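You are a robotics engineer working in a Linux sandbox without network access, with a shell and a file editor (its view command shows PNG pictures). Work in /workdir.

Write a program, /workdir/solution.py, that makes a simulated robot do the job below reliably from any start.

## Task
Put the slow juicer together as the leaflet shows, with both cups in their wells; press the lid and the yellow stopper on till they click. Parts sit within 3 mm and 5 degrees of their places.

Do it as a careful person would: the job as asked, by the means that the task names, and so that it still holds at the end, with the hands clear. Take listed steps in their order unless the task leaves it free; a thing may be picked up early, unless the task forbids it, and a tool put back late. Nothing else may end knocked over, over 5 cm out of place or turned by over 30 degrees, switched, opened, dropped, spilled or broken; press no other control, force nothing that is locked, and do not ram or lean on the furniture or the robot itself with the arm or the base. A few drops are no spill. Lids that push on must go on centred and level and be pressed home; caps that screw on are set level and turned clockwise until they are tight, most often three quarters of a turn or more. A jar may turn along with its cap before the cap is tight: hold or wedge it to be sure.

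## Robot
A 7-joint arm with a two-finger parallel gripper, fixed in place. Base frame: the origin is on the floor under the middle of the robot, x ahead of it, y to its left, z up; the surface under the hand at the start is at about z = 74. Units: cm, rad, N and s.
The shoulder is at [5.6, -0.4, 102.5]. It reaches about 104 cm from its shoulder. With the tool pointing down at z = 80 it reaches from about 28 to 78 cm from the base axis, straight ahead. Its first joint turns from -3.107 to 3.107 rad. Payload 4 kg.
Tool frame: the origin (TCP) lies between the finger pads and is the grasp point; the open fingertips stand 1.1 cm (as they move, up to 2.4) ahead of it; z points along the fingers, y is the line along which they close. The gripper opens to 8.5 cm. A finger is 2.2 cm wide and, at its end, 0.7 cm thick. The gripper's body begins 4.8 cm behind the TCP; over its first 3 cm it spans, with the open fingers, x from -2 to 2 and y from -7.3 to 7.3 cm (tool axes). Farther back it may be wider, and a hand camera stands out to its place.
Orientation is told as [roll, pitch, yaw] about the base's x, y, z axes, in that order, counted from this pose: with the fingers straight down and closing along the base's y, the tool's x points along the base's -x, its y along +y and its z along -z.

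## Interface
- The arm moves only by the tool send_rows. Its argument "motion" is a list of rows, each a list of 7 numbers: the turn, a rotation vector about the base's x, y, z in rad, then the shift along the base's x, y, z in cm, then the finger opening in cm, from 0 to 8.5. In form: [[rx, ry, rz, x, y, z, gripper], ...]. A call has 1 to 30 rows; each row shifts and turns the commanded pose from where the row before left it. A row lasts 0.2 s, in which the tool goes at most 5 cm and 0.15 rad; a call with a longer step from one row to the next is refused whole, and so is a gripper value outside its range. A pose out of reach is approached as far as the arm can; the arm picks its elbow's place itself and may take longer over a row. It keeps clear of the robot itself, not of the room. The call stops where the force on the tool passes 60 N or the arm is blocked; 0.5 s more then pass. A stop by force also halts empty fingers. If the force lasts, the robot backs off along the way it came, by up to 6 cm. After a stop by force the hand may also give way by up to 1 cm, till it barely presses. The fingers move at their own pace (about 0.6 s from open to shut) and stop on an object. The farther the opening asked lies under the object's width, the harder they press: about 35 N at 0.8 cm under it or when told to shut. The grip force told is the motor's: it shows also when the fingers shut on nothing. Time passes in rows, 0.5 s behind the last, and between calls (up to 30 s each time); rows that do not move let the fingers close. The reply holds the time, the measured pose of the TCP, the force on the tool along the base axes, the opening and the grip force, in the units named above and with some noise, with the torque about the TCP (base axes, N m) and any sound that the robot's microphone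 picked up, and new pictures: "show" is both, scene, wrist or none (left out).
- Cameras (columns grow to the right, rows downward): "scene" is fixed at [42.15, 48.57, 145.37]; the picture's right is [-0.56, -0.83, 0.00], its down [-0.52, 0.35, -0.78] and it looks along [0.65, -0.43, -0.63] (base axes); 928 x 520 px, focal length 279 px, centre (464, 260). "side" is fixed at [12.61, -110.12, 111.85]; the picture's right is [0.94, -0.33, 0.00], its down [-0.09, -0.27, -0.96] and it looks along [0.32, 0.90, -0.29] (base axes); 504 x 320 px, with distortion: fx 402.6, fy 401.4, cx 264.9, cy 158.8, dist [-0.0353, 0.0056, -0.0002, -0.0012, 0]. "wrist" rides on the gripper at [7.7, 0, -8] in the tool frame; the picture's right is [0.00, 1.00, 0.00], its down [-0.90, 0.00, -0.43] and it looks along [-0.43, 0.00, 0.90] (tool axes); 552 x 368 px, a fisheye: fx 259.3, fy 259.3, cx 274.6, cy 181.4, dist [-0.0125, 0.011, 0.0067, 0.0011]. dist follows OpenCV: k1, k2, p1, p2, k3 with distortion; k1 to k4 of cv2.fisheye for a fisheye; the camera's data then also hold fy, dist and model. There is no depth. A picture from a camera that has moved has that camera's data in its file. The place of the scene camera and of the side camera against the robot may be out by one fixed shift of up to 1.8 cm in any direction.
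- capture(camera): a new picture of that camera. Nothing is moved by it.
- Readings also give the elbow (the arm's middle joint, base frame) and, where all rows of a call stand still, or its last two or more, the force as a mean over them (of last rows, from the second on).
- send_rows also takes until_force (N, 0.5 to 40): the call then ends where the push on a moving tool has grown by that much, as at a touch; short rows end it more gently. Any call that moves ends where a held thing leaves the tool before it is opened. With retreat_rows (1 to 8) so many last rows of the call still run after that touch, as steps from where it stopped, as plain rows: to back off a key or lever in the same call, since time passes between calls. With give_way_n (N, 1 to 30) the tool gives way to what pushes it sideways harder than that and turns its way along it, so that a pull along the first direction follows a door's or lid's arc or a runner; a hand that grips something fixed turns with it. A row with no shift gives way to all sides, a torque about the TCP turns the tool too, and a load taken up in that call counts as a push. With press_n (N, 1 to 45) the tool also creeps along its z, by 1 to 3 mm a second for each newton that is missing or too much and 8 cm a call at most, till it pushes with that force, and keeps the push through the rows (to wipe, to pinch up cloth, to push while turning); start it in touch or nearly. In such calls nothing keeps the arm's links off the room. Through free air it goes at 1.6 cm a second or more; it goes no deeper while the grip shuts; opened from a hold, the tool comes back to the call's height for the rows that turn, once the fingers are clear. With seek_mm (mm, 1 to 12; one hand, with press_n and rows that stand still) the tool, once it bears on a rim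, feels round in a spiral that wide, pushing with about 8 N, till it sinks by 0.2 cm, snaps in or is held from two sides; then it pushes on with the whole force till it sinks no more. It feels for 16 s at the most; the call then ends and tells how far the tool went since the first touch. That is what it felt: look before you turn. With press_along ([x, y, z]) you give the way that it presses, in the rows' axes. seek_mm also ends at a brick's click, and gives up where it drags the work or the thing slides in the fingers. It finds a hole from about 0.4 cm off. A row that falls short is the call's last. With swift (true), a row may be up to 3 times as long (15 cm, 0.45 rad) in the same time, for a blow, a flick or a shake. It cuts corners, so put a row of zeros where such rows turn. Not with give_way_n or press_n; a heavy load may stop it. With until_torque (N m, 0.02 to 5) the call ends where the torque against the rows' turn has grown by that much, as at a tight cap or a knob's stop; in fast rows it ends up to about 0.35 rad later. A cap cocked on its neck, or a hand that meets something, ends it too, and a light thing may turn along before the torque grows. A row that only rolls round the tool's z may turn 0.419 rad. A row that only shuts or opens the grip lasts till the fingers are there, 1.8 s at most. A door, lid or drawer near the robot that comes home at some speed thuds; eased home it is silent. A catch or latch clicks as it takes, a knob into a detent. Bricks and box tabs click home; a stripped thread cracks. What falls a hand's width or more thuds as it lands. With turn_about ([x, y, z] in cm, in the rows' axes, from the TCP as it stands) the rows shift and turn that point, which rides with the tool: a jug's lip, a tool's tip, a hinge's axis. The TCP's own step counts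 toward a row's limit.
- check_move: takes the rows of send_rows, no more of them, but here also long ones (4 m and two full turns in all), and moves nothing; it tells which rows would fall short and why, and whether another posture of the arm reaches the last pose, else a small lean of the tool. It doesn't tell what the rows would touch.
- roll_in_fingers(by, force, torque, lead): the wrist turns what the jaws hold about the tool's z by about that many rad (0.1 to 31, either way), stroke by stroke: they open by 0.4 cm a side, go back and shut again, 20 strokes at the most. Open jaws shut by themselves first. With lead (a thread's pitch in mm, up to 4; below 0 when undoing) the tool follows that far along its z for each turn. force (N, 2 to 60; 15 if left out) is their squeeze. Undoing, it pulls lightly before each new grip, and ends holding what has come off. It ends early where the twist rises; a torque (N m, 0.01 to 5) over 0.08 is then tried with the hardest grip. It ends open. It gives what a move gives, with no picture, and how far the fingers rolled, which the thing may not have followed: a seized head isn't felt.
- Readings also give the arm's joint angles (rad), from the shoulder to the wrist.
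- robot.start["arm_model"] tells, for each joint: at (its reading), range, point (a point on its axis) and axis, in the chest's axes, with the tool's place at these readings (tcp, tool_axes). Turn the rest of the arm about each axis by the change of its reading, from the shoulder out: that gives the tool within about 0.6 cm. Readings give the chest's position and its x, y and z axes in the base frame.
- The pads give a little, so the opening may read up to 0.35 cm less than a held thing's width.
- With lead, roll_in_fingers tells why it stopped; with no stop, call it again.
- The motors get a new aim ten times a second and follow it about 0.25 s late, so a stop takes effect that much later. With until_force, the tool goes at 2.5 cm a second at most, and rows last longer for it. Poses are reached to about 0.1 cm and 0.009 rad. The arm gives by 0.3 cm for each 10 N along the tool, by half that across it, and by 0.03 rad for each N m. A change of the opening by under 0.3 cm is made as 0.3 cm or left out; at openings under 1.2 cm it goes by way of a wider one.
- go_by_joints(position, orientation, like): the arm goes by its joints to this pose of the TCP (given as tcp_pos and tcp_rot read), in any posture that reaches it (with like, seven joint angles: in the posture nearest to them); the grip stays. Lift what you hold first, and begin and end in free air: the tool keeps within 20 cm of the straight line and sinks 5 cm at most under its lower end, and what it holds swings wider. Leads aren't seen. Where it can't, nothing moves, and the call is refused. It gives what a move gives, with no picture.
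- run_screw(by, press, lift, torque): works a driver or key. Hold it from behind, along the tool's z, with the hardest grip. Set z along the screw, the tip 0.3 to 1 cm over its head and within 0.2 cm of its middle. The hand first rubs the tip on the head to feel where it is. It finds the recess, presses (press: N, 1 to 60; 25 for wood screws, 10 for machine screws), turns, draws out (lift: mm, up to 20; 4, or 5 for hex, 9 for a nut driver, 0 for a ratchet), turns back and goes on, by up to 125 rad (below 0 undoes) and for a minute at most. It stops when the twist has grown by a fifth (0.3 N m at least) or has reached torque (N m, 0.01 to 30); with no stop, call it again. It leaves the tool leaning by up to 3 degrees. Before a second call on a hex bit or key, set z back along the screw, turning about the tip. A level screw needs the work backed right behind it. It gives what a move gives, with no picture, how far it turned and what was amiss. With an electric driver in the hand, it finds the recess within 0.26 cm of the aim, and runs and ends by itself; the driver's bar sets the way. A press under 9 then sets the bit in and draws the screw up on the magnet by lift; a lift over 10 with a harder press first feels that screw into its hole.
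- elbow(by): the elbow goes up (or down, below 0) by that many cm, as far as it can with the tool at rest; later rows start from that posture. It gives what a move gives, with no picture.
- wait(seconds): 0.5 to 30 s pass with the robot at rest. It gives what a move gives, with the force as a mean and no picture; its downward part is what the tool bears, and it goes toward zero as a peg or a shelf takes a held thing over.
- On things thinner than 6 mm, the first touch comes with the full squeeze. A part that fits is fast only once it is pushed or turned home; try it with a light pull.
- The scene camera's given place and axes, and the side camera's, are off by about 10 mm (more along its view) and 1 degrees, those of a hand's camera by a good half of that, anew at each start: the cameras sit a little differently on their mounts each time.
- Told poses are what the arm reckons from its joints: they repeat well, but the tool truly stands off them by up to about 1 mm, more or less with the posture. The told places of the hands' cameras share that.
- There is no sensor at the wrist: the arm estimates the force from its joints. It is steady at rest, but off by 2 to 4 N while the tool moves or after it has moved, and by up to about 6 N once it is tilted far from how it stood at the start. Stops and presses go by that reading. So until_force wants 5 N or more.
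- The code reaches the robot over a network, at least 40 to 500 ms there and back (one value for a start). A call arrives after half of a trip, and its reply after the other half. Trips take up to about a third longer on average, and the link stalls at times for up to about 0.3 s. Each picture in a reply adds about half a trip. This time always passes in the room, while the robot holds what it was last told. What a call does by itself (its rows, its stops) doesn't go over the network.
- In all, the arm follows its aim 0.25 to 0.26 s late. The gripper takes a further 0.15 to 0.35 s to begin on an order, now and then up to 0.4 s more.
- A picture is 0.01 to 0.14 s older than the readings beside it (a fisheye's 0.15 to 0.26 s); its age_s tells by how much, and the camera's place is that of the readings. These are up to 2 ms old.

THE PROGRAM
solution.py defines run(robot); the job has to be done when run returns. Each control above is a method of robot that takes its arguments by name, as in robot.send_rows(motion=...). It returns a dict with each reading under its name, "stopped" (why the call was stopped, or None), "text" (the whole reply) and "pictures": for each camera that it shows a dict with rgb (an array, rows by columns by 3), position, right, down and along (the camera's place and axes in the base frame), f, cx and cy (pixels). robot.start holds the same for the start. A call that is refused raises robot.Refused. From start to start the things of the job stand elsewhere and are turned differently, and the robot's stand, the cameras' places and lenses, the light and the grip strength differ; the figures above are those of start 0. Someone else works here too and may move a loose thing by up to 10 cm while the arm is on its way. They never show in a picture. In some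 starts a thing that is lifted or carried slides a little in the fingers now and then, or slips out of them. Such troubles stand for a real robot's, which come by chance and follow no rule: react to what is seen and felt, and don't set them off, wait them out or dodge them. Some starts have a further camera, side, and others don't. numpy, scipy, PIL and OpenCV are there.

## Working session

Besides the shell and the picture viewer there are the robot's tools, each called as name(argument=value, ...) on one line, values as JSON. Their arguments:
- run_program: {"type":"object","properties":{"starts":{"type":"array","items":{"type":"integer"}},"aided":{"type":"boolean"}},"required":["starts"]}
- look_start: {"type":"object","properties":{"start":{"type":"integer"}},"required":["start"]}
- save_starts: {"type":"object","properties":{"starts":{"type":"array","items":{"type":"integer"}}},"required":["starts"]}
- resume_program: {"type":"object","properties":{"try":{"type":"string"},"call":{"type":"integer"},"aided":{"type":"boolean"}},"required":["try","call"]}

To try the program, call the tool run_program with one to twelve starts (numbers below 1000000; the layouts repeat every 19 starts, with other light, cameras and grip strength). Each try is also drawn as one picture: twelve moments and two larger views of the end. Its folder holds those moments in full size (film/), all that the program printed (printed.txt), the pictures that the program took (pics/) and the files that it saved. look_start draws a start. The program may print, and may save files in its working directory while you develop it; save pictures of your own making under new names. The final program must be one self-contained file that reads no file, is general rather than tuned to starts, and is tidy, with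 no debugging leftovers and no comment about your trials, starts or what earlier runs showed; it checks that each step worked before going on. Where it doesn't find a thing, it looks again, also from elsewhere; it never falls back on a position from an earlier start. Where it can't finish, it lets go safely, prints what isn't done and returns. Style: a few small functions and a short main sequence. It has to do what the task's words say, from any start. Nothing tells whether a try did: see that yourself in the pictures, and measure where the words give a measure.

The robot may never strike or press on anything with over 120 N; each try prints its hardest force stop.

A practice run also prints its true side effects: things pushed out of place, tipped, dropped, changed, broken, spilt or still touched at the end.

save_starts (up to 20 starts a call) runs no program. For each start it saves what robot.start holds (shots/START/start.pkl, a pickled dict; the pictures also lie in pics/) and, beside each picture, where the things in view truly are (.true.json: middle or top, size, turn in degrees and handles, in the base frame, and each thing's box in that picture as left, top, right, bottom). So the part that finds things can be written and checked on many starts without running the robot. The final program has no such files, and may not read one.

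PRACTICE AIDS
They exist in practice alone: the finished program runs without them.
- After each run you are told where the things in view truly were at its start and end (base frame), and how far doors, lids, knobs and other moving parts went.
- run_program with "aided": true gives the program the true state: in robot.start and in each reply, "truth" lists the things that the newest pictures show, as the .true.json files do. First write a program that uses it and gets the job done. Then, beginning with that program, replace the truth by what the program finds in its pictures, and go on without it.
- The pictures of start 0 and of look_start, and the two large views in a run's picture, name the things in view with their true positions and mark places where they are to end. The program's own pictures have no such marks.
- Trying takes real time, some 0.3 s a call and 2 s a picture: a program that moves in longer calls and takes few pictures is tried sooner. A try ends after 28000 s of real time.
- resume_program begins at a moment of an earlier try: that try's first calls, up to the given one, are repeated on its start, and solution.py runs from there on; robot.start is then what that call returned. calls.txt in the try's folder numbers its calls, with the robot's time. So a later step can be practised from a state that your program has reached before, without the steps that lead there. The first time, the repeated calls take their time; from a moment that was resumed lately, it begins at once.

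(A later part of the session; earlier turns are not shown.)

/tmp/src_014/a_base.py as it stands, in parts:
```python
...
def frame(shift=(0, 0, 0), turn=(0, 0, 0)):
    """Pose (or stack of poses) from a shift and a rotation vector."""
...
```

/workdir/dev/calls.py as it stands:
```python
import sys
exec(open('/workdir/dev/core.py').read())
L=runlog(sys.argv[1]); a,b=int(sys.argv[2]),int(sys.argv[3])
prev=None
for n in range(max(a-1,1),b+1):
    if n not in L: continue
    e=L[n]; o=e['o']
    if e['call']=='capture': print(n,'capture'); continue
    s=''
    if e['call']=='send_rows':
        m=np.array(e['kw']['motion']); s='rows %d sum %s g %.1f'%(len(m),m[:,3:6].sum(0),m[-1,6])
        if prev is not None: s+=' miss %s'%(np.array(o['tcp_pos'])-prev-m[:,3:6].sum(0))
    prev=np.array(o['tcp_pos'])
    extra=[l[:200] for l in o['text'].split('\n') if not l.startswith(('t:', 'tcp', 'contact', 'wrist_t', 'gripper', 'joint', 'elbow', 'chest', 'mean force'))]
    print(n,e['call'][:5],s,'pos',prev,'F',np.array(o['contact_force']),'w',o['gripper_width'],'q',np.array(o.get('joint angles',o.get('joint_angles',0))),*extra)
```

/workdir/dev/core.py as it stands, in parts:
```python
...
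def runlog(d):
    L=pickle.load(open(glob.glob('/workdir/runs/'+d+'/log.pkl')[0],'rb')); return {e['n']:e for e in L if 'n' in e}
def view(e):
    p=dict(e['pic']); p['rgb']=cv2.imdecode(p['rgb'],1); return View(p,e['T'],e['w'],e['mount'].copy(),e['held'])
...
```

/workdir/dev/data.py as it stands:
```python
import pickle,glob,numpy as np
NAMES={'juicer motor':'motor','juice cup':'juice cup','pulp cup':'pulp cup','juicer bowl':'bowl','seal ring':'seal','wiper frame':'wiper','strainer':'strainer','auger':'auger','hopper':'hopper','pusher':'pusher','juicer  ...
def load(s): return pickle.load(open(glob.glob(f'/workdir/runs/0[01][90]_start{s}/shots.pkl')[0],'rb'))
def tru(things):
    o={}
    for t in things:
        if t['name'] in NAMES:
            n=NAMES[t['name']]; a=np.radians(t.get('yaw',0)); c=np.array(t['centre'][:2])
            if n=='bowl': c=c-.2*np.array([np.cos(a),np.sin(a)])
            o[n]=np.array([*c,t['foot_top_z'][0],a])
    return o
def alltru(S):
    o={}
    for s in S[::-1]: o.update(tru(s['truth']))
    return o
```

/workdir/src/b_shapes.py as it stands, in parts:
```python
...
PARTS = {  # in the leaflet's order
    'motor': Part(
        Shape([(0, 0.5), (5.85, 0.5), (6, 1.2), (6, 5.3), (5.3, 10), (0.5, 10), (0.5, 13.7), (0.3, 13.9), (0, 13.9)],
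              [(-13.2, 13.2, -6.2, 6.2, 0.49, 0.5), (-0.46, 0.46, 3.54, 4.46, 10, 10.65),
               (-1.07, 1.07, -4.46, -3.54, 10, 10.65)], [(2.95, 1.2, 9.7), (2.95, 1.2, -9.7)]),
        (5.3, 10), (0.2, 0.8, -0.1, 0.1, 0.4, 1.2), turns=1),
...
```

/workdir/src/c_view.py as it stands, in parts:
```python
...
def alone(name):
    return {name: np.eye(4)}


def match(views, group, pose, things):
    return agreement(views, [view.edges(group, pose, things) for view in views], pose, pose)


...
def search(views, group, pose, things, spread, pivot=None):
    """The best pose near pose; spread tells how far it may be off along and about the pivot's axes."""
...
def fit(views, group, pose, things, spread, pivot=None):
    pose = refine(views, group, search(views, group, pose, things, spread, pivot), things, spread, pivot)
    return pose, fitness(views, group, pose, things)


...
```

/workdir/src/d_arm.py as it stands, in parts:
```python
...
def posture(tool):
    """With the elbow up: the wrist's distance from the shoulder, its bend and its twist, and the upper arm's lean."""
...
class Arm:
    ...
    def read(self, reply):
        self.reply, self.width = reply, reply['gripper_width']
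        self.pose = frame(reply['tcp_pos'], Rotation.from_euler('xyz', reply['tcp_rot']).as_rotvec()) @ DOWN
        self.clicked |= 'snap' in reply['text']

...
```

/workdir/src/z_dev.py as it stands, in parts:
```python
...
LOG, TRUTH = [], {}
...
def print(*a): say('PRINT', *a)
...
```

run_program(starts=[46,47,48,49,50,51,52,53,54,55], aided=true)

```text
start 46: the program ran to its end; ended at 751 s after 331 calls; force stops 0; side effects: none; picture: runs/015_start46/film.png
truly, at the start (base frame, cm): juicer motor middle [59.1, 25.2, 80.9], turned -141.0 degrees; juice cup middle [75.7, -14.4, 78.4], turned -54.0 degrees; pulp cup middle [21.8, 59.1, 78.0], turned -58.0 degrees; juicer bowl middle [39.0, 51.2, 77.4], turned -45.0 degrees; seal ring middle [71.0, 6.3, 74.9], turned -54.0 degrees; wiper frame middle [34.8, 34.2, 77.3], turned 58.0 degrees; strainer middle [82.8, 11.3, 77.8], turned -54.0 degrees; auger middle [76.3, -0.9, 78.1], turned -54.0 degrees; hopper middle [25.2, 44.6, 76.2], turned 89.0 degrees; pusher middle [68.9, -5.2, 78.5], turned -54.0 degrees; juicer lid middle [89.6, -0.5, 78.3], turned -54.0 degrees; spout stopper middle [64.1, 1.3, 75.4], turned -54.0 degrees
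truly, at the end (base frame, cm): juicer motor middle [59.1, 25.2, 80.9], turned -141.0 degrees; juice cup middle [51.5, 19.0, 78.8], turned -15.0 degrees; pulp cup middle [66.6, 31.3, 78.8], turned -103.0 degrees; juicer bowl middle [59.0, 25.0, 87.0], turned -141.0 degrees; seal ring middle [59.1, 25.2, 85.8], turned -19.0 degrees; wiper frame middle [59.2, 25.2, 88.2], turned 40.0 degrees; strainer middle [59.2, 25.3, 88.7], turned -45.0 degrees; auger middle [59.2, 25.2, 89.0], turned -29.0 degrees; hopper middle [59.2, 25.1, 97.3], turned -14.0 degrees; pusher middle [59.2, 25.1, 97.0], turned -23.0 degrees; juicer lid middle [59.2, 25.1, 93.0], turned -25.0 degrees; spout stopper middle [53.1, 20.1, 87.6], turned -30.0 degrees; juicer leaflet middle [78.4, 44.3, 87.3], turned -46.0 degrees; teal draining tray middle [34.3, 43.2, 74.6], turned -45.0 degrees; blue draining tray middle [79.3, 0.0, 74.6], turned -54.0 degrees

start 47: the program ran to its end; ended at 603 s after 306 calls; force stops 0; side effects: none; picture: runs/015_start47/film.png
truly, at the start (base frame, cm): juicer motor middle [53.4, -24.0, 80.9], turned -96.0 degrees; juice cup middle [34.9, -67.6, 78.4], turned -82.0 degrees; pulp cup middle [33.8, 23.9, 78.0], turned 178.0 degrees; juicer bowl middle [53.8, 8.6, 77.4], turned -90.0 degrees; seal ring middle [40.5, -47.1, 74.9], turned -82.0 degrees; wiper frame middle [37.9, -0.2, 77.3], turned -63.0 degrees; strainer middle [55.6, -47.2, 77.8], turned 137.0 degrees; auger middle [41.8, -56.0, 78.1], turned -82.0 degrees; hopper middle [42.3, 13.3, 76.2], turned -90.0 degrees; pusher middle [33.2, -56.3, 78.5], turned -82.0 degrees; juicer lid middle [53.8, -61.8, 78.3], turned -82.0 degrees; spout stopper middle [32.1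, -48.3, 75.4], turned -82.0 degrees; teal draining tray middle [44.8, 6.3, 74.6], turned -90.0 degrees; juicer leaflet middle [76.6, -23.6, 87.3], turned -94.0 degrees
truly, at the end (base frame, cm): juicer motor middle [53.4, -24.0, 80.9], turned -96.0 degrees; juice cup middle [52.3, -33.7, 78.8], turned -81.0 degrees; pulp cup middle [54.3, -14.4, 78.8], turned 74.0 degrees; juicer bowl middle [53.4, -24.3, 87.0], turned -96.0 degrees; seal ring middle [53.4, -24.1, 85.8], turned -74.0 degrees; wiper frame middle [53.4, -24.2, 88.2], turned -96.0 degrees; strainer middle [53.4, -24.1, 88.7], turned 131.0 degrees; auger middle [53.4, -24.1, 89.0], turned -51.0 degrees; hopper middle [53.3, -24.1, 97.3], turned 138.0 degrees; pusher middle [53.3, -24.1, 97.0], turned -43.0 degrees; juicer lid middle [53.4, -24.1, 93.0], turned -57.0 degrees; spout stopper middle [52.6, -31.9, 87.6], turned -98.0 degrees; juicer leaflet middle [76.6, -23.6, 87.3], turned -94.0 degrees; teal draining tray middle [44.8, 6.3, 74.6], turned -90.0 degrees

start 48: the program ran to its end; ended at 665 s after 322 calls; force stops 0; side effects: none; picture: runs/015_start48/film.png
truly, at the start (base frame, cm): juicer motor middle [40.4, 28.6, 80.9], turned -137.0 degrees; juice cup middle [58.0, -6.3, 78.4], turned -49.0 degrees; pulp cup middle [8.9, 65.4, 78.0], turned -57.0 degrees; juicer bowl middle [24.9, 58.3, 77.4], turned -45.0 degrees; seal ring middle [51.8, 14.1, 74.9], turned -49.0 degrees; wiper frame middle [22.3, 42.5, 77.3], turned -45.0 degrees; strainer middle [62.1, 20.0, 77.8], turned 117.0 degrees; auger middle [57.6, 7.2, 78.1], turned -49.0 degrees; hopper middle [13.4, 53.5, 76.2], turned -45.0 degrees; pusher middle [50.5, 2.4, 78.5], turned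 -49.0 degrees; juicer lid middle [70.8, 8.7, 78.3], turned -49.0 degrees; spout stopper middle [45.3, 8.5, 75.4], turned -49.0 degrees; blue draining tray middle [60.5, 8.4, 74.6], turned -49.0 degrees; juicer leaflet middle [61.8, 53.1, 87.3], turned -48.0 degrees
truly, at the end (base frame, cm): juicer motor middle [40.4, 28.6, 80.9], turned -137.0 degrees; juice cup middle [33.3, 22.0, 78.8], turned -28.0 degrees; pulp cup middle [47.4, 35.3, 78.8], turned -103.0 degrees; juicer bowl middle [40.3, 28.4, 87.0], turned -137.0 degrees; seal ring middle [40.5, 28.5, 85.8], turned -82.0 degrees; wiper frame middle [40.6, 28.5, 88.2], turned -49.0 degrees; strainer middle [40.5, 28.5, 88.7], turned 149.0 degrees; auger middle [40.5, 28.6, 89.0], turned -22.0 degrees; hopper middle [40.5, 28.5, 97.3], turned -138.0 degrees; pusher middle [40.5, 28.5, 97.0], turned -13.0 degrees; juicer lid middle [40.5, 28.6, 93.0], turned -21.0 degrees; spout stopper middle [34.7, 23.1, 87.6], turned -6.0 degrees; juicer leaflet middle [61.8, 53.1, 87.3], turned -48.0 degrees; blue draining tray middle [60.5, 8.4, 74.6], turned -49.0 degrees; teal draining tray middle [20.1, 50.3, 74.6], turned -45.0 degrees

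start 49: the program ran to its end; ended at 506 s after 289 calls; force stops 0; side effects: none; picture: runs/015_start49/film.png
truly, at the start (base frame, cm): juicer motor middle [46.8, -17.0, 80.9], turned -17.0 degrees; juice cup middle [32.5, -53.2, 78.4], turned -93.0 degrees; pulp cup middle [32.9, 25.2, 78.4], turned -86.0 degrees; juicer bowl middle [53.8, 19.3, 77.4], turned -86.0 degrees; seal ring middle [41.9, -34.1, 74.9], turned -93.0 degrees; wiper frame middle [41.4, 9.2, 77.3], turned -86.0 degrees; strainer middle [54.2, -37.7, 77.8], turned -93.0 degrees; auger middle [41.4, -43.1, 78.1], turned -93.0 degrees; hopper middle [42.0, 23.3, 76.2], turned -86.0 degrees; pusher middle [33.0, -41.7, 78.5], turned -93.0 degrees; juicer lid middle [52.1, -51.1, 78.3], turned -93.0 degrees; spout stopper middle [33.4, -33.7, 75.4], turned -93.0 degrees; juicer leaflet middle [74.8, -18.2, 87.3], turned -91.0 degrees; teal draining tray middle [45.0, 16.4, 74.6], turned -86.0 degrees
truly, at the end (base frame, cm): juicer motor middle [46.8, -17.0, 80.9], turned -17.0 degrees; juice cup middle [56.0, -19.8, 78.8], turned -55.0 degrees; pulp cup middle [37.6, -14.1, 78.8], turned -179.0 degrees; juicer bowl middle [47.0, -17.0, 87.0], turned -17.0 degrees; seal ring middle [46.8, -17.0, 85.8], turned -159.0 degrees; wiper frame middle [46.8, -16.9, 88.2], turned -107.0 degrees; strainer middle [46.8, -16.8, 88.7], turned -73.0 degrees; auger middle [46.8, -16.9, 89.0], turned -27.0 degrees; hopper middle [46.9, -17.0, 97.3], turned -88.0 degrees; pusher middle [46.8, -17.0, 97.0], turned -55.0 degrees; juicer lid middle [46.8, -17.0, 93.0], turned -73.0 degrees; spout stopper middle [54.4, -19.3, 87.6], turned 18.0 degrees; juicer leaflet middle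 [74.8, -18.2, 87.3], turned -91.0 degrees; blue draining tray middle [44.4, -44.2, 74.6], turned -93.0 degrees

start 50: the program ran to its end; ended at 592 s after 296 calls; force stops 0; side effects: none; picture: runs/015_start50/film.png
truly, at the start (base frame, cm): juicer motor middle [53.5, 37.7, 80.9], turned 22.0 degrees; juice cup middle [74.9, -7.3, 78.4], turned -46.0 degrees; pulp cup middle [15.9, 52.4, 78.4], turned -45.0 degrees; juicer bowl middle [35.5, 61.8, 77.4], turned -45.0 degrees; seal ring middle [67.5, 12.6, 74.9], turned -46.0 degrees; wiper frame middle [30.4, 43.7, 77.3], turned -81.0 degrees; strainer middle [80.8, 20.9, 77.8], turned -127.0 degrees; auger middle [73.7, 6.1, 78.1], turned -46.0 degrees; hopper middle [24.0, 57.0, 76.2], turned -45.0 degrees; pusher middle [66.9, 0.9, 78.5], turned -46.0 degrees; juicer lid middle [86.8, 8.4, 78.3], turned -46.0 degrees; spout stopper middle [61.4, 6.7, 75.4], turned -46.0 degrees; teal draining tray middle [30.7, 53.8, 74.6], turned -45.0 degrees
truly, at the end (base frame, cm): juicer motor middle [53.5, 37.7, 80.9], turned 22.0 degrees; juice cup middle [62.4, 41.3, 78.8], turned -1.0 degrees; pulp cup middle [44.5, 34.1, 78.8], turned -76.0 degrees; juicer bowl middle [53.6, 37.9, 87.0], turned 22.0 degrees; seal ring middle [53.5, 37.9, 85.8], turned -16.0 degrees; wiper frame middle [53.3, 38.0, 88.2], turned -68.0 degrees; strainer middle [53.4, 38.1, 88.7], turned -113.0 degrees; auger middle [53.5, 37.8, 89.0], turned 34.0 degrees; hopper middle [53.5, 37.9, 97.3], turned -32.0 degrees; pusher middle [53.4, 37.9, 97.0], turned -8.0 degrees; juicer lid middle [53.5, 37.9, 93.0], turned -20.0 degrees; spout stopper middle [60.8, 40.8, 87.6], turned -32.0 degrees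; juicer leaflet middle [78.0, 51.0, 87.3], turned -43.0 degrees; teal draining tray middle [30.7, 53.8, 74.6], turned -45.0 degrees

start 51: the program ran to its end; ended at 626 s after 316 calls; force stops 0; side effects: none; picture: runs/015_start51/film.png
truly, at the start (base frame, cm): juicer motor middle [44.5, -22.9, 80.9], turned -147.0 degrees; juice cup middle [36.0, -65.8, 78.4], turned -82.0 degrees; pulp cup middle [30.2, 25.6, 78.0], turned -80.0 degrees; juicer bowl middle [53.8, 8.6, 77.4], turned -90.0 degrees; seal ring middle [41.8, -45.4, 74.9], turned -82.0 degrees; wiper frame middle [40.8, -0.7, 77.3], turned -90.0 degrees; strainer middle [54.6, -46.7, 77.8], turned -82.0 degrees; auger middle [43.0, -54.3, 78.1], turned -82.0 degrees; hopper middle [42.3, 13.3, 76.2], turned -90.0 degrees; pusher middle [34.5, -54.4, 78.5], turned -82.0 degrees; juicer lid middle [54.9, -60.2, 78.3], turned -82.0 degrees; spout stopper middle [33.4, -46.5, 75.4], turned -82.0 degrees; blue draining tray middle [46.1, -54.9, 74.6], turned -82.0 degrees
truly, at the end (base frame, cm): juicer motor middle [44.5, -22.9, 80.9], turned -147.0 degrees; juice cup middle [36.3, -28.1, 78.8], turned -25.0 degrees; pulp cup middle [52.6, -17.6, 78.8], turned -129.0 degrees; juicer bowl middle [44.4, -23.1, 87.0], turned -147.0 degrees; seal ring middle [44.5, -23.0, 85.8], turned -68.0 degrees; wiper frame middle [44.7, -22.8, 88.2], turned -148.0 degrees; strainer middle [44.7, -22.8, 88.7], turned -72.0 degrees; auger middle [44.5, -22.9, 89.0], turned -57.0 degrees; hopper middle [44.5, -23.0, 97.3], turned 160.0 degrees; pusher middle [44.6, -23.0, 97.0], turned -51.0 degrees; juicer lid middle [44.5, -22.9, 93.0], turned -58.0 degrees; spout stopper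 middle [37.9, -27.2, 87.6], turned -19.0 degrees; juicer leaflet middle [75.9, -23.4, 87.3], turned -90.0 degrees; teal draining tray middle [44.8, 6.3, 74.6], turned -90.0 degrees; blue draining tray middle [46.1, -54.9, 74.6], turned -82.0 degrees

start 52: the program ran to its end; ended at 500 s after 290 calls; force stops 0; side effects: none; picture: runs/015_start52/film.png
truly, at the start (base frame, cm): juicer motor middle [58.3, 13.9, 80.9], turned 46.0 degrees; juice cup middle [74.9, -16.6, 78.4], turned -51.0 degrees; pulp cup middle [19.6, 39.7, 78.4], turned -36.0 degrees; juicer bowl middle [37.6, 52.0, 77.4], turned -36.0 degrees; seal ring middle [69.1, 3.9, 74.9], turned -51.0 degrees; wiper frame middle [37.4, 36.0, 77.3], turned -36.0 degrees; strainer middle [80.7, 9.5, 77.8], turned -51.0 degrees; auger middle [74.8, -3.1, 78.1], turned -51.0 degrees; hopper middle [27.0, 45.5, 76.2], turned -36.0 degrees; pusher middle [67.6, -7.7, 78.5], turned -51.0 degrees; juicer lid middle [88.1, -2.0, 78.3], turned -51.0 degrees; spout stopper middle [62.6, -1.5, 75.4], turned -51.0 degrees
truly, at the end (base frame, cm): juicer motor middle [58.3, 13.9, 80.9], turned 46.0 degrees; juice cup middle [65.1, 20.8, 78.8], turned -13.0 degrees; pulp cup middle [51.5, 7.0, 78.8], turned -96.0 degrees; juicer bowl middle [58.5, 14.1, 87.0], turned 46.0 degrees; seal ring middle [58.3, 13.9, 85.8], turned -110.0 degrees; wiper frame middle [58.3, 14.0, 88.2], turned -44.0 degrees; strainer middle [58.3, 14.1, 88.7], turned -40.0 degrees; auger middle [58.3, 13.8, 89.0], turned 25.0 degrees; hopper middle [58.3, 13.9, 97.3], turned -157.0 degrees; pusher middle [58.3, 13.9, 97.0], turned -29.0 degrees; juicer lid middle [58.3, 13.9, 93.0], turned -34.0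 degrees; spout stopper middle [63.8, 19.6, 87.6], turned -6.0 degrees; blue draining tray middle [77.8, -2.0, 74.6], turned -51.0 degrees; juicer leaflet middle [78.3, 42.0, 87.3], turned -45.0 degrees

start 53: the program ran to its end; ended at 644 s after 335 calls; force stops 0; side effects: none; picture: runs/015_start53/film.png
truly, at the start (base frame, cm): juicer motor middle [53.1, 28.4, 80.9], turned 62.0 degrees; juice cup middle [70.1, -9.4, 78.4], turned -46.0 degrees; pulp cup middle [10.7, 60.1, 78.0], turned -82.0 degrees; juicer bowl middle [32.0, 58.3, 77.4], turned -45.0 degrees; seal ring middle [62.6, 10.5, 74.9], turned -46.0 degrees; wiper frame middle [29.3, 42.5, 77.3], turned -45.0 degrees; strainer middle [71.4, 15.7, 77.8], turned -158.0 degrees; auger middle [68.9, 4.1, 78.1], turned -46.0 degrees; hopper middle [20.5, 53.5, 76.2], turned -45.0 degrees; pusher middle [62.1, -1.1, 78.5], turned -46.0 degrees; juicer lid middle [82.0, 6.4, 78.3], turned -46.0 degrees; spout stopper middle [56.5, 4.6, 75.4], turned -46.0 degrees; teal draining tray middle [27.2, 50.3, 74.6], turned -45.0 degrees
truly, at the end (base frame, cm): juicer motor middle [53.1, 28.4, 80.9], turned 62.0 degrees; juice cup middle [57.5, 37.0, 78.8], turned -2.0 degrees; pulp cup middle [48.5, 19.8, 78.8], turned -141.0 degrees; juicer bowl middle [53.2, 28.6, 87.0], turned 62.0 degrees; seal ring middle [53.1, 28.4, 85.8], turned -20.0 degrees; wiper frame middle [53.3, 28.3, 88.2], turned -117.0 degrees; strainer middle [53.3, 28.4, 88.7], turned -150.0 degrees; auger middle [53.1, 28.4, 89.0], turned -36.0 degrees; hopper middle [53.1, 28.4, 97.3], turned -157.0 degrees; pusher middle [53.0, 28.5, 97.0], turned -13.0 degrees; juicer lid middle [53.1,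 28.4, 93.0], turned -22.0 degrees; spout stopper middle [56.8, 35.4, 87.6], turned -65.0 degrees; juicer leaflet middle [70.2, 51.8, 87.3], turned -49.0 degrees; blue draining tray middle [71.7, 5.4, 74.6], turned -46.0 degrees

start 54: the program ran to its end; ended at 599 s after 319 calls; force stops 0; side effects: none; picture: runs/015_start54/film.png
truly, at the start (base frame, cm): juicer motor middle [42.5, 29.3, 80.9], turned 52.0 degrees; juice cup middle [67.4, -13.0, 78.4], turned -51.0 degrees; pulp cup middle [8.5, 43.9, 78.4], turned 113.0 degrees; juicer bowl middle [26.9, 54.5, 77.4], turned -48.0 degrees; seal ring middle [61.8, 7.5, 74.9], turned -51.0 degrees; wiper frame middle [22.8, 36.7, 77.3], turned 46.0 degrees; strainer middle [73.5, 13.0, 77.8], turned -51.0 degrees; auger middle [67.5, 0.5, 78.1], turned -51.0 degrees; hopper middle [15.2, 50.3, 76.2], turned -48.0 degrees; pusher middle [60.2, -4.0, 78.5], turned -51.0 degrees; juicer lid middle [80.7, 1.5, 78.3], turned -51.0 degrees; spout stopper middle [55.2, 2.2, 75.4], turned -51.0 degrees; teal draining tray middle [21.7, 46.7, 74.6], turned -48.0 degrees
truly, at the end (base frame, cm): juicer motor middle [42.5, 29.3, 80.9], turned 52.0 degrees; juice cup middle [48.4, 37.0, 78.8], turned 7.0 degrees; pulp cup middle [36.6, 21.7, 78.8], turned 49.0 degrees; juicer bowl middle [42.6, 29.5, 87.0], turned 52.0 degrees; seal ring middle [42.4, 29.3, 85.8], turned -91.0 degrees; wiper frame middle [42.5, 29.3, 88.2], turned 52.0 degrees; strainer middle [42.4, 29.4, 88.7], turned -51.0 degrees; auger middle [42.5, 29.4, 89.0], turned -22.0 degrees; hopper middle [42.5, 29.4, 97.3], turned -145.0 degrees; pusher middle [42.4, 29.3, 97.0], turned -7.0 degrees; juicer lid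 middle [42.5, 29.4, 93.0], turned -14.0 degrees; spout stopper middle [47.3, 35.6, 87.6], turned 10.0 degrees; juicer leaflet middle [64.9, 48.5, 87.3], turned -45.0 degrees; teal draining tray middle [21.7, 46.7, 74.6], turned -48.0 degrees

start 55: the program ran to its end; ended at 485 s after 282 calls; force stops 0; side effects: none; picture: runs/015_start55/film.png
truly, at the start (base frame, cm): juicer motor middle [56.6, 29.4, 80.9], turned -92.0 degrees; juice cup middle [73.1, -13.1, 78.4], turned -41.0 degrees; pulp cup middle [15.6, 42.2, 78.4], turned 8.0 degrees; juicer bowl middle [34.8, 54.7, 77.4], turned -45.0 degrees; seal ring middle [64.1, 6.1, 74.9], turned -41.0 degrees; wiper frame middle [32.1, 38.9, 77.3], turned -45.0 degrees; strainer middle [75.1, 14.8, 77.8], turned 133.0 degrees; auger middle [70.9, 0.2, 78.1], turned -41.0 degrees; hopper middle [23.3, 49.9, 76.2], turned -45.0 degrees; pusher middle [64.5, -5.5, 78.5], turned -41.0 degrees; juicer lid middle [83.8, 3.5, 78.3], turned -41.0 degrees; spout stopper middle [58.5, -0.3, 75.4], turned -41.0 degrees; teal draining tray middle [30.0, 46.7, 74.6], turned -45.0 degrees
truly, at the end (base frame, cm): juicer motor middle [56.6, 29.4, 80.9], turned -92.0 degrees; juice cup middle [56.1, 19.7, 78.8], turned 16.0 degrees; pulp cup middle [56.9, 39.1, 78.8], turned -16.0 degrees; juicer bowl middle [56.6, 29.3, 87.0], turned -92.0 degrees; seal ring middle [56.6, 29.5, 85.8], turned -17.0 degrees; wiper frame middle [56.6, 29.5, 88.2], turned -92.0 degrees; strainer middle [56.6, 29.5, 88.7], turned 147.0 degrees; auger middle [56.6, 29.5, 89.0], turned 61.0 degrees; hopper middle [56.5, 29.4, 97.3], turned -17.0 degrees; pusher middle [56.7, 29.5, 97.0], turned -7.0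 degrees; juicer lid middle [56.6, 29.5, 93.0], turned -13.0 degrees; spout stopper middle [56.4, 21.6, 87.6], turned 32.0 degrees; juicer leaflet middle [74.2, 47.4, 87.3], turned -45.0 degrees; teal draining tray middle [30.0, 46.7, 74.6], turned -45.0 degrees
```

```bash
cd /workdir; cat > dev/brief.sh <<'E'
#!/bin/sh
for d in runs/$1_*; do echo "## $d $(tail -1 $d/log.txt | cut -c1-60) seeks $(grep -c press_n $d/log.txt)"; grep "PRINT\|Error\|TRUTH\|missing \[\|left the" $d/log.txt | cut -c1-200; done
E
chmod +x dev/brief.sh; dev/brief.sh 015
```

```text
## runs/015_start46 end calls 330 t 750.50 real 1191.93 cpu 96.05 seeks 4
PRINT Trying again, since the bowl does not sit right.
   #216 484s send_rows {} [75.99 -0.9  86.07] F [0.1 0.4 0. ] w 0.00 stopped in row 3: the held thing left the tool; the commanded pose is now the measured one
   TRUTH ('auger', {'name': 'auger', 'centre': [76.1, -0.6, 78.1], 'size': [5.4, 5.4, 7.4], 'yaw': -54.0, 'tilt': 0, 'foot_top_z': [74.4, 81.8]})
PRINT Trying again, since the auger is not in the fingers.
## runs/015_start47 end calls 306 t 602.60 real 1014.85 cpu 91.47 seeks 2
## runs/015_start48 end calls 322 t 664.50 real 992.95 cpu 102.19 seeks 2
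PRINT Trying again, since the strainer does not sit right.
PRINT Trying again, since the strainer does not sit right.
## runs/015_start49 end calls 289 t 506.00 real 839.76 cpu 90.48 seeks 2
PRINT Trying again, since the wiper is not in the fingers.
## runs/015_start50 end calls 296 t 591.50 real 943.80 cpu 89.06 seeks 2
PRINT Trying again, since the hopper is not in the fingers.
## runs/015_start51 end calls 316 t 625.20 real 999.01 cpu 101.40 seeks 2
PRINT Trying again, since the bowl is not in the fingers.
PRINT Trying again, since the strainer does not sit right.
## runs/015_start52 end calls 290 t 500.30 real 879.22 cpu 91.25 seeks 0
PRINT Trying again, since the wiper is not in the fingers.
## runs/015_start53 end calls 335 t 643.20 real 991.86 cpu 113.12 seeks 1
PRINT Trying again, since the hand met something on its way to the bowl.
PRINT Trying again, since the strainer does not sit right.
PRINT Trying again, since the strainer does not sit right.
## runs/015_start54 end calls 319 t 598.40 real 934.36 cpu 91.88 seeks 1
PRINT Trying again, since the auger does not sit right.
## runs/015_start55 end calls 282 t 485.30 real 840.96 cpu 86.70 seeks 1
```

```bash
cd /workdir; cat > dev/part.sh <<'E'
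#!/bin/sh
# part.sh run part
awk -v p="$2" '/^== /{on=index($0,"sight " p)>0} on' runs/$1/log.txt | sed "s/stopped in row/stop/; s/the force on the tool changed by as much as was asked.*//; s/send_rows//; s/{'press_n.*-1]}/SEEK/; s/the tool went since the first touch://; s/'until_force'/uf/; s/ posture.*//; s/it sank and.*//" | grep -v "motor fit" | cut -c1-170
E
chmod +x dev/part.sh; for a in "50 wiper" "50 strainer" "48 wiper" "48 strainer" "53 wiper"; do set -- $a; echo "#### $a"; dev/part.sh 015_start$1 $2 | grep -v "picked\|uf: 8"; done
```

```text
#### 50 wiper
== #149 sight wiper err [-0.06 -0.07 -0.08] tilt 0/0
  #155 in hand w 0.48 [-0.06  0.02  0.02  0.   -0.    0.02] err [-0.09 -0.03 -0.13] tilt 0/0
      motor err [-0.11 -0.01 -0.03] tilt 0/0 goal [49.27 40.23 92.58]
  #157 in hand w 0.48 [ 0.02 -0.03 -0.03  0.    0.    0.  ] err [ 0.   -0.05 -0.07] tilt 0/0
      motor err [-0.08 -0.03 -0.  ] tilt 0/0 goal [49.32 40.17 92.58]
   #159 327s  {uf: 6} [49.32 40.27 92.55] F [-2.  -1.4  4.5] w 0.48
      lowered, left -0.03 err [-0.06 -0.07 -0.09] tilt 0/0
  #166 seat [-0.2  -0.03 -0.05] [ 0. -0.  0.] err [-0.05 -0.08 -0.09] tilt 0/0 true err [ 0.2 -0.3  0. ] tilt 0/0
#### 50 strainer
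== #170 sight strainer err [-0.06 -0.08 -0.1 ] tilt 0/0
  #176 in hand w 0.64 [-0.07 -0.03  0.07 -0.02 -0.01  0.01] err [-0.01 -0.09 -0.13] tilt 1/0
      motor err [-0.19  0.08  0.04] tilt 0/0 goal [49.91 40.56 93.99]
  #178 in hand w 0.64 [-0.01 -0.09 -0.03 -0.    0.01  0.01] err [-0.07 -0.09 -0.2 ] tilt 0/1
      motor err [-0.21  0.06  0.08] tilt 0/0 goal [49.96 40.48 94.01]
   #182 369s  {uf: 6} [50.03 40.47 93.76] F [-0.5  1.5  0.3] w 0.64 stop 12: 
      lowered, left -0.25 err [-0.06 -0.14 -0.25] tilt 0/0
  #189 seat [ 0.08  0.01 -0.18] [0.01 0.   0.  ] err [-0.07 -0.05 -0.1 ] tilt 0/0 true err [ 0.1  -0.3   0.05] tilt 0/0
#### 48 wiper
== #143 sight wiper err [-0.01  0.02 -0.13] tilt 0/0
  #149 in hand w 0.43 [ 0.04 -0.07 -0.07  0.   -0.   -0.01] err [ 0.08 -0.02 -0.09] tilt 0/0
      motor err [-0.04  0.02  0.06] tilt 0/0 goal [36.33 31.08 92.49]
  #151 in hand w 0.43 [-0.09  0.01  0.01  0.   -0.   -0.  ] err [ 0.02  0.01 -0.11] tilt 0/0
      motor err [-0.03 -0.02  0.07] tilt 0/0 goal [36.37 31.12 92.51]
   #153 334s  {uf: 6} [36.35 31.11 92.42] F [-0.3 -0.8  5.2] w 0.43
      lowered, left -0.09 err [ 0.03 -0.03 -0.07] tilt 0/0
  #160 seat [-0.01 -0.   -0.16] [-0.  0.  0.] err [ 0.04 -0.01 -0.15] tilt 0/0 true err [0. 0. 0.] tilt 0/0
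#### 48 strainer
== #164 sight strainer err [-0.04 -0.02 -0.12] tilt 0/0
  #170 in hand w 0.55 [ 0.05  0.07  0.04 -0.   -0.   -0.  ] err [ 0.05 -0.01 -0.19] tilt 0/0
      motor err [ 0.01 -0.01  0.08] tilt 0/0 goal [42.92 25.12 93.7 ]
  #172 in hand w 0.55 [ 0.03 -0.06 -0.01  0.   -0.   -0.  ] err [-0.05 -0.04 -0.15] tilt 0/1
      motor err [0.02 0.02 0.11] tilt 0/0 goal [42.94 25.09 93.71]
   #174 375s  {uf: 6} [43.03 25.11 94.07] F [-0.2  1.1 -2.1] w 0.55 stop 12: 
   #175 377s  {uf: 6} [42.99 25.1  94.04] F [ 0.3  0.5 -2.7] w 0.55 stop 3: 
   #176 381s  SEEK [42.84 24.79 93.5 ] F [-0.8  0.2 -2. ] w 0.55  [-0.19, -0.35, -0.56] stop 3: 
      lowered, left -0.21 err [-0.06  0.01 -0.17] tilt 1/0
  #183 seat [-0.13 -0.24 -0.16] [ 0.  0. -0.] err [ 0.03 -0.03 -0.1 ] tilt 0/0 true err [0.   0.3  0.05] tilt 0/0
PRINT Trying again, since the strainer does not sit right.
== #187 sight strainer err [ 0.01 -0.02 -0.09] tilt 0/0
  #193 in hand w 0.53 [ 0.06  0.04  0.11  0.01 -0.   -0.01] err [-0.06  0.   -0.24] tilt 1/0
      motor err [ 0.01 -0.08  0.09] tilt 0/0 goal [42.94 25.03 93.84]
  #195 in hand w 0.53 [-0.   -0.01  0.03  0.   -0.    0.  ] err [-0.08  0.1  -0.28] tilt 0/1
      motor err [ 0.   -0.04  0.11] tilt 0/0 goal [42.93 25.05 93.89]
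   #199 422s  {uf: 6} [43.   25.05 94.13] F [ 0.6  0.5 -1.3] w 0.53 stop 12: 
      lowered, left 0.24 err [-0.05  0.06 -0.24] tilt 0/1
  #206 seat [ 0.14 -0.2   0.11] [-0.05 -0.06  0.02] err [ 0.01 -0.03 -0.13] tilt 5/5 true err [-0.3   0.   -0.25] tilt 0/5
PRINT Trying again, since the strainer does not sit right.
== #210 sight strainer err [ 0.05 -0.01 -0.11] tilt 5/5
  #216 in hand w 0.65 [ 0.03  0.07  0.18  0.01 -0.   -0.  ] err [-0.04  0.1  -0.19] tilt 1/0
      motor err [ 0.03 -0.05  0.05] tilt 0/0 goal [43.04 25.04 93.86]
  #218 in hand w 0.65 [-0.01  0.03  0.01  0.   -0.   -0.  ] err [-0.09  0.02 -0.29] tilt 0/1
      motor err [ 0.01 -0.06  0.06] tilt 0/0 goal [43.   25.05 93.88]
   #222 462s  {uf: 6} [43.02 25.02 93.64] F [ 1.8 -0.9  2.2] w 0.65
      lowered, left -0.24 err [-0.   -0.01 -0.27] tilt 0/0
  #229 seat [-0.01 -0.09 -0.16] [0. 0. 0.] err [ 0.02 -0.04 -0.11] tilt 0/0 true err [-0.1   0.1   0.05] tilt 0/0
#### 53 wiper
== #157 sight wiper err [ 0.11 -0.08 -0.11] tilt 0/0
  #163 in hand w 0.53 [ 0.01 -0.02 -0.    0.   -0.    0.01] err [ 0.01 -0.05 -0.06] tilt 0/0
      motor err [ 0.01 -0.06  0.02] tilt 0/0 goal [51.62 32.97 92.55]
  #165 in hand w 0.53 [-0.01 -0.02 -0.04  0.    0.    0.  ] err [ 0.01 -0.02 -0.08] tilt 0/0
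      motor err [-0.   -0.04  0.04] tilt 0/0 goal [51.63 32.97 92.53]
   #168 344s  {uf: 6} [51.69 32.93 92.45] F [0.3 0.9 0.2] w 0.53 stop 19: 
      lowered, left -0.08 err [-0.01 -0.05 -0.11] tilt 0/0
  #175 seat [ 0.02 -0.11 -0.07] [0.   0.   0.01] err [-0.   -0.07 -0.12] tilt 0/0 true err [-0.1  0.   0. ] tilt 0/0
```

```bash
cd /workdir; for a in "49 wiper" "50 hopper" "51 bowl" "52 wiper" "53 bowl"; do set -- $a; echo "#### $a"; dev/part.sh 015_start$1 $2 | head -7; done; python dev/calls.py 015_start46 212 219 | cut -c1-170
```

```text
#### 49 wiper
== #146 sight wiper err [-0.02  0.   -0.11] tilt 0/0
   #148 278s  {uf: 8} [41.    4.32 81.5 ] F [-0.5 -2.5  0.1] w 1.98
PRINT Trying again, since the wiper is not in the fingers.
find ['wiper'] [41.38  9.2 ] 13 -> 1 err [-0.03  0.04 -0.15] tilt 0/0
== #158 sight wiper err [-0.   -0.01 -0.07] tilt 0/0
   #160 295s  {uf: 8} [45.88 13.29 81.57] F [-0.8 -1.1 -0.3] w 1.98
picked w 0.45
#### 50 hopper
== #243 sight hopper err [ 0.07 -0.08 -0.11] tilt 0/0
   #245 491s  {uf: 8} [19.43 58.1  78.31] F [-1.  -0.1  3.8] w 1.96
PRINT Trying again, since the hopper is not in the fingers.
find ['hopper'] [24.07 56.92] 13 -> 1 err [ 0.08 -0.06 -0.16] tilt 0/0
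== #255 sight hopper err [ 0.03 -0.03 -0.14] tilt 0/0
   #257 513s  {uf: 8} [23.53 61.64 78.26] F [-0.1 -0.6  3.8] w 2.00
picked w 0.36
#### 51 bowl
== #75 sight bowl err [-0.75  6.49 -0.13] tilt 0/0
   #77 190s  {uf: 8} [55.2   3.38 80.16] F [ 0.3 -1.8 -1.1] w 3.01
PRINT Trying again, since the bowl is not in the fingers.
find ['bowl'] [53.86  8.89] 13 -> 1 err [ 0.05  0.05 -0.11] tilt 0/0
== #87 sight bowl err [ 0.07  0.05 -0.13] tilt 0/0
   #89 211s  {uf: 8} [55.3  -3.16 80.4 ] F [-1.7  0.   7.2] w 3.01
picked w 0.40
#### 52 wiper
== #146 sight wiper err [-0.02 -0.13  0.04] tilt 0/0
   #148 273s  {uf: 8} [39.9  31.68 81.68] F [1.3 0.8 0.5] w 1.95
PRINT Trying again, since the wiper is not in the fingers.
find ['wiper'] [37.38 35.87] 13 -> 1 err [-0.03 -0.09  0.04] tilt 0/0
== #158 sight wiper err [ 0.02 -0.13  0.04] tilt 0/0
   #160 291s  {uf: 8} [38.37 48.14 81.63] F [0.5 0.4 1. ] w 2.01
picked w 0.43
#### 53 bowl
== #70 sight bowl err [-0.08 -0.06 -0.15] tilt 0/0
   #72 164s  {uf: 8} [31.88 52.62 82.77] F [ 0.2 -0.6  0.9] w 3.00 stop 12: 
   #73 165s  {uf: 8} [31.89 52.64 82.76] F [ 0.6 -0.6  1.4] w 3.00 stop 3: 
PRINT Trying again, since the hand met something on its way to the bowl.
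find ['bowl'] [31.78 58.38] 13 -> 1 err [ 0.01 -0.05 -0.14] tilt 0/0
== #82 sight bowl err [-0.   -0.05 -0.13] tilt 0/0
   #84 186s  {uf: 8} [36.05 48.49 80.19] F [1.3 1.  1.5] w 3.00
211 send_ rows 6 sum [ 0.3  -7.05 -1.99] g 5.0 pos [75.37 -1.   86.79] F [0.5 0.  0.9] w 4.99 q [-0.01  0.97  0.01  0.89 -0.02  1.14  0.02]
212 capture
213 send_ rows 4 sum [0.09 0.14 0.13] g 5.0 miss [ 0.02  0.06 -0.02] pos [75.48 -0.8  86.9 ] F [ 1.  -2.   0.8] w 4.99 q [-0.01  0.97  0.02  0.89 -0.01  1.13  0.01]
214 send_ rows 8 sum [ 0.58 -0.06 -3.94] g 5.0 miss [ 0.   -0.08  0.09] pos [76.06 -0.94 83.05] F [ 0.1 -0.8  1.8] w 4.99 q [-0.01  1.02  0.01  0.9  -0.02  1.06  0.03]
215 send_ rows 1 sum [0. 0. 0.] g 0.0 miss [-0.01  0.   -0.01] pos [76.05 -0.94 83.04] F [ 0.4 -0.7  2. ] w 3.17 q [-0.01  1.02  0.01  0.9  -0.02  1.06  0.03]
216 send_ rows 3 sum [ 0. -0.  3.] g 0.0 miss [-0.06  0.04  0.03] pos [75.99 -0.9  86.07] F [0.1 0.4 0. ] w 0.0 q [-0.01  0.99  0.01  0.87 -0.02  1.13  0.03] stopped in r
217 capture
218 capture
219 send_ rows 19 sum [-16.64  25.63  16.35] g 0.0 miss [-0.05  0.01  0.02] pos [ 59.3   24.74 102.44] F [ 2.9  0.7 -0.1] w 0.0 q [ 0.16  0.73 -0.46  0.92  0.15  1.5   1.
```

```bash
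cd /workdir; cat > dev/stats.py <<'E'
import re,glob,sys,numpy as np
np.set_printoptions(precision=2,suppress=True,linewidth=220)
S={}
num=lambda t:np.array(re.findall(r'-?\d+\.?\d*',t),float)
for f in sorted(sum([glob.glob('/workdir/runs/%s_*/log.txt'%r) for r in sys.argv[1:]],[])):
    for l in open(f):
        m=re.match(r'== #\d+ sight (.*?) err (\[.*?\])',l)
        if m: n=m[1]; d=S.setdefault(n,{}); e=num(m[2]); (d.setdefault('sight',[]).append(e) if abs(e).max()<1 else 0); seek=0
        if 'press_n' in l: d.setdefault('seek',[]).append(1)
        m=re.search(r'lowered, left (\S+) err (\[.*?\])',l)
        if m: d.setdefault('left',[]).append(float(m[1])); d.setdefault('hand',[]).append(num(m[2]))
        m=re.search(r'seat (\[.*?\]) (\[.*?\]) err (\[.*?\]).*true err (\[.*?\])',l)
        if m: d.setdefault('seat',[]).append(np.r_[np.hypot(*num(m[1])[:2]),num(m[1])[2],np.hypot(*num(m[2])[:2]),np.hypot(*num(m[4])[:2])])
for n,d in S.items():
    s=np.array(d['seat'])
    print('%-9s seeks %d sight z %.2f hand z %.2f xy %.2f'%(n,len(d.get('seek',[])),np.mean(d['sight'],0)[2],np.mean(d['hand'],0)[2],np.hypot(*np.array(d['hand']).T[:2]).mean()),'left',np.percentile(d['left'],[0,50,90,100]),'seat xy',np.percentile(s[:,0],[50,100]),'z',np.percentile(s[:,1],[0,50,100]),'tilt %.2f'%s[:,2].max(),'true xy',np.percentile(s[:,3],[50,100]))
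E
python dev/stats.py 015; dev/part.sh 015_start46 bowl | grep -v "picked\|uf: 8\|motor\|hand";  dev/part.sh 015_start54 auger | grep -v "picked\|uf: 8\|motor"
```

```text
pulp cup  seeks 0 sight z -0.08 hand z -0.01 xy 0.09 left [-0.07  0.01  0.07  0.12] seat xy [0.06 0.12] z [-0.13 -0.05  0.  ] tilt 0.01 true xy [0.06 0.15]
juice cup seeks 2 sight z -0.02 hand z 0.10 xy 0.13 left [0.   0.1  0.33 0.41] seat xy [0.06 0.12] z [-0.07  0.03  0.05] tilt 0.01 true xy [0.09 0.15]
bowl      seeks 4 sight z -0.10 hand z -0.15 xy 0.10 left [-0.23 -0.14 -0.04  0.55] seat xy [0.06 0.15] z [-0.15 -0.12  0.65] tilt 0.04 true xy [0.1  0.18]
stopper   seeks 1 sight z -0.06 hand z -0.01 xy 0.11 left [-0.04  0.17  0.32  0.33] seat xy [0.12 0.21] z [-0.01  0.09  0.18] tilt 0.07 true xy [0.1 0.2]
seal      seeks 8 sight z -0.01 hand z -0.34 xy 0.16 left [-0.39 -0.2  -0.12 -0.08] seat xy [0.08 0.1 ] z [-0.04  0.06  0.12] tilt 0.03 true xy [0.1  0.22]
wiper     seeks 0 sight z -0.08 hand z -0.07 xy 0.11 left [-0.14 -0.03  0.    0.01] seat xy [0.06 0.2 ] z [-0.16 -0.06  0.  ] tilt 0.00 true xy [0.1  0.36]
strainer  seeks 1 sight z -0.09 hand z -0.23 xy 0.13 left [-0.27 -0.16  0.15  0.24] seat xy [0.09 0.42] z [-0.18 -0.06  0.12] tilt 0.09 true xy [0.22 0.61]
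auger     seeks 1 sight z -0.01 hand z -0.14 xy 0.13 left [-0.33 -0.07 -0.01  0.04] seat xy [0.11 0.2 ] z [0.06 0.19 0.28] tilt 0.05 true xy [0.1  0.14]
lid       seeks 0 sight z -0.08 hand z -0.05 xy 0.09 left [0.07 0.11 0.16 0.19] seat xy [0.06 0.13] z [-0.12 -0.05 -0.03] tilt 0.01 true xy [0.1  0.14]
hopper    seeks 0 sight z -0.12 hand z -0.06 xy 0.12 left [-0.17 -0.1  -0.01  0.  ] seat xy [0.05 0.1 ] z [-0.07 -0.04  0.05] tilt 0.01 true xy [0.1 0.2]
pusher    seeks 0 sight z -0.05 hand z 0.03 xy 0.06 left [-0.2   0.03  0.14  0.15] seat xy [0.05 0.11] z [-0.05  0.04  0.12] tilt 0.01 true xy [0.14 0.22]
== #70 sight bowl err [ 0.06 -0.01 -0.1 ] tilt 0/0
   #80 200s  {uf: 6} [58.58 19.47 90.71] F [ 1.4 -0.7  0.2] w 0.45 stop 18: 
   #81 202s  {uf: 6} [58.59 19.47 90.69] F [ 1.1 -0.3 -2. ] w 0.45 stop 3: 
   #82 219s  SEEK [58.49 19.35 90.57] F [2.4 2.1 4.7] w 0.45  [-0.08, -0.14, -0.08]
      lowered, left 0.55 err [-0.03 -0.04 -0.19] tilt 1/2
  #89 seat [0.1  0.03 0.65] [0.   0.04 0.02] err [-0.03  0.   -0.15] tilt 2/2 true err [ 0.05  0.17 -0.7 ] tilt 0/2
PRINT Trying again, since the bowl does not sit right.
== #93 sight bowl err [ 0.03 -0.08 -0.14] tilt 2/2
   #103 260s  {uf: 6} [56.86 30.42 90.5 ] F [ 2.   0.5 -0.7] w 0.32 stop 18: 
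   #104 262s  {uf: 6} [56.83 30.41 90.5 ] F [ 2.9 -0.1 -0.8] w 0.32 stop 3: 
   #105 266s  SEEK [56.67 30.22 89.77] F [ 1.2 -0.2  1.2] w 0.32  [-0.2, -0.24, -0.7] stop 3: 
      lowered, left -0.10 err [ 0.07 -0.13 -0.11] tilt 1/1
  #112 seat [-0.02  0.15 -0.09] [-0. -0. -0.] err [ 0.03 -0.11 -0.13] tilt 0/0 true err [-0.05  0.07  0.  ] tilt 0/0
== #204 sight auger err [-0.06 -0.07 -0.12] tilt 0/0
  #210 in hand w 3.16 [-0.1   0.12  0.14  0.02  0.03  0.01] err [-0.06 -0.1  -0.26] tilt 2/0
  #212 in hand w 3.16 [-0.08 -0.06  0.04 -0.01  0.    0.  ] err [-0.03 -0.16 -0.29] tilt 1/2
   #215 418s  {uf: 6} [42.69 29.55 93.79] F [-0.7  0.6  1.7] w 3.16 stop 16: 
      lowered, left -0.10 err [-0.08 -0.17 -0.27] tilt 0/2
  #222 seat [0.09 0.16 0.28] [0.   0.03 0.02] err [-0.03  0.12  0.2 ] tilt 2/0 true err [ 0.   -0.1   0.01] tilt 0/0
PRINT Trying again, since the auger does not sit right.
   #224 431s elbow  [ 35.67  30.31 100.12] F [-1.3  1.6  0.9] w 5.00 out of reach, approached as far as the arm can: row 1
== #227 sight auger err [0.05 0.18 0.15] tilt 2/0
  #233 in hand w 3.16 [-0.01  0.02  0.18 -0.   -0.03  0.  ] err [ 0.06  0.04 -0.07] tilt 2/2
  #235 in hand w 3.16 [-0.07 -0.03  0.07 -0.   -0.01  0.01] err [ 0.04 -0.05 -0.04] tilt 1/1
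   #239 455s  {uf: 6} [42.54 29.36 93.73] F [-1.1  1.4  2.5] w 3.16 stop 16: 
      lowered, left -0.01 err [ 0.03 -0.04 -0.11] tilt 0/0
  #246 seat [0.18 0.09 0.26] [-0.02 -0.02  0.  ] err [0.15 0.12 0.18] tilt 2/0 true err [ 0.   -0.1   0.01] tilt 0/0
```

```bash
cd /workdir; cat > /tmp/a5.py <<'E'
exec(open('/workdir/dev/core.py').read())
R={}
for d in sys.argv[1:]:
    L=runlog(d)
    for n,e in L.items():
        if 'pic' not in e or not e['held'] or e['kw']['camera']!='wrist' or e['w']<.1: continue
        (name,H),=e['held'].items(); v=view(e); v.load={}
        if PARTS[name].soft and e['w']<PARTS[name].width-.2: continue
        p,s=fit([v],alone(name),v.tool@H,{},(.15,.15,.15,0,0,.02))
        w=[fit([v],alone(name),frame((r*np.cos(a),r*np.sin(a),0))@v.tool@H,{},(.15,.15,.15,0,0,.02))[1] for r,a in ((3,0),(5,2),(6,4))]
        R.setdefault(name,[]).append((s,max(w)))
for k,v in R.items(): v=np.array(v); print(k,len(v),np.percentile(v[:,0],[0,10,50]),np.percentile(v[:,1],[50,90,100]))
E
export OMP_NUM_THREADS=1; python /tmp/a5.py 015_start4{6,7,8,9} 015_start50 > /tmp/o0 2>&1 & python /tmp/a5.py 015_start5{1,2,3,4,5} > /tmp/o1 2>&1; wait; paste /tmp/o0 /tmp/o1
```

```text
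pulp cup 15 [0.18 0.31 0.38] [0.07 0.1  0.11]	pulp cup 15 [0.25 0.29 0.4 ] [0.07 0.1  0.11]
juice cup 15 [0.26 0.36 0.5 ] [0.07 0.1  0.11]	juice cup 15 [0.36 0.42 0.46] [0.07 0.1  0.11]
bowl 18 [0.38 0.4  0.48] [0.06 0.08 0.09]	bowl 15 [0.36 0.38 0.47] [0.06 0.07 0.07]
stopper 10 [0.23 0.3  0.43] [0.08 0.15 0.16]	stopper 10 [0.27 0.29 0.47] [0.13 0.16 0.17]
seal 5 [0.19 0.2  0.22] [0.06 0.06 0.06]	seal 5 [0.18 0.19 0.21] [0.09 0.11 0.11]
wiper 15 [0.37 0.43 0.5 ] [0.08 0.11 0.12]	wiper 15 [0.36 0.39 0.45] [0.05 0.06 0.07]
strainer 21 [0.47 0.49 0.54] [0.11 0.15 0.15]	strainer 24 [0.24 0.42 0.5 ] [0.08 0.12 0.14]
auger 16 [0.17 0.18 0.29] [0.12 0.19 0.19]	auger 18 [0.14 0.19 0.31] [0.13 0.17 0.18]
lid 15 [0.45 0.48 0.58] [0.06 0.1  0.11]	lid 15 [0.37 0.39 0.47] [0.06 0.08 0.1 ]
hopper 15 [0.24 0.3  0.37] [0.05 0.09 0.13]	hopper 15 [0.23 0.3  0.39] [0.06 0.07 0.07]
pusher 15 [0.26 0.31 0.39] [0.08 0.11 0.16]	pusher 15 [0.24 0.29 0.36] [0.09 0.14 0.2 ]
```

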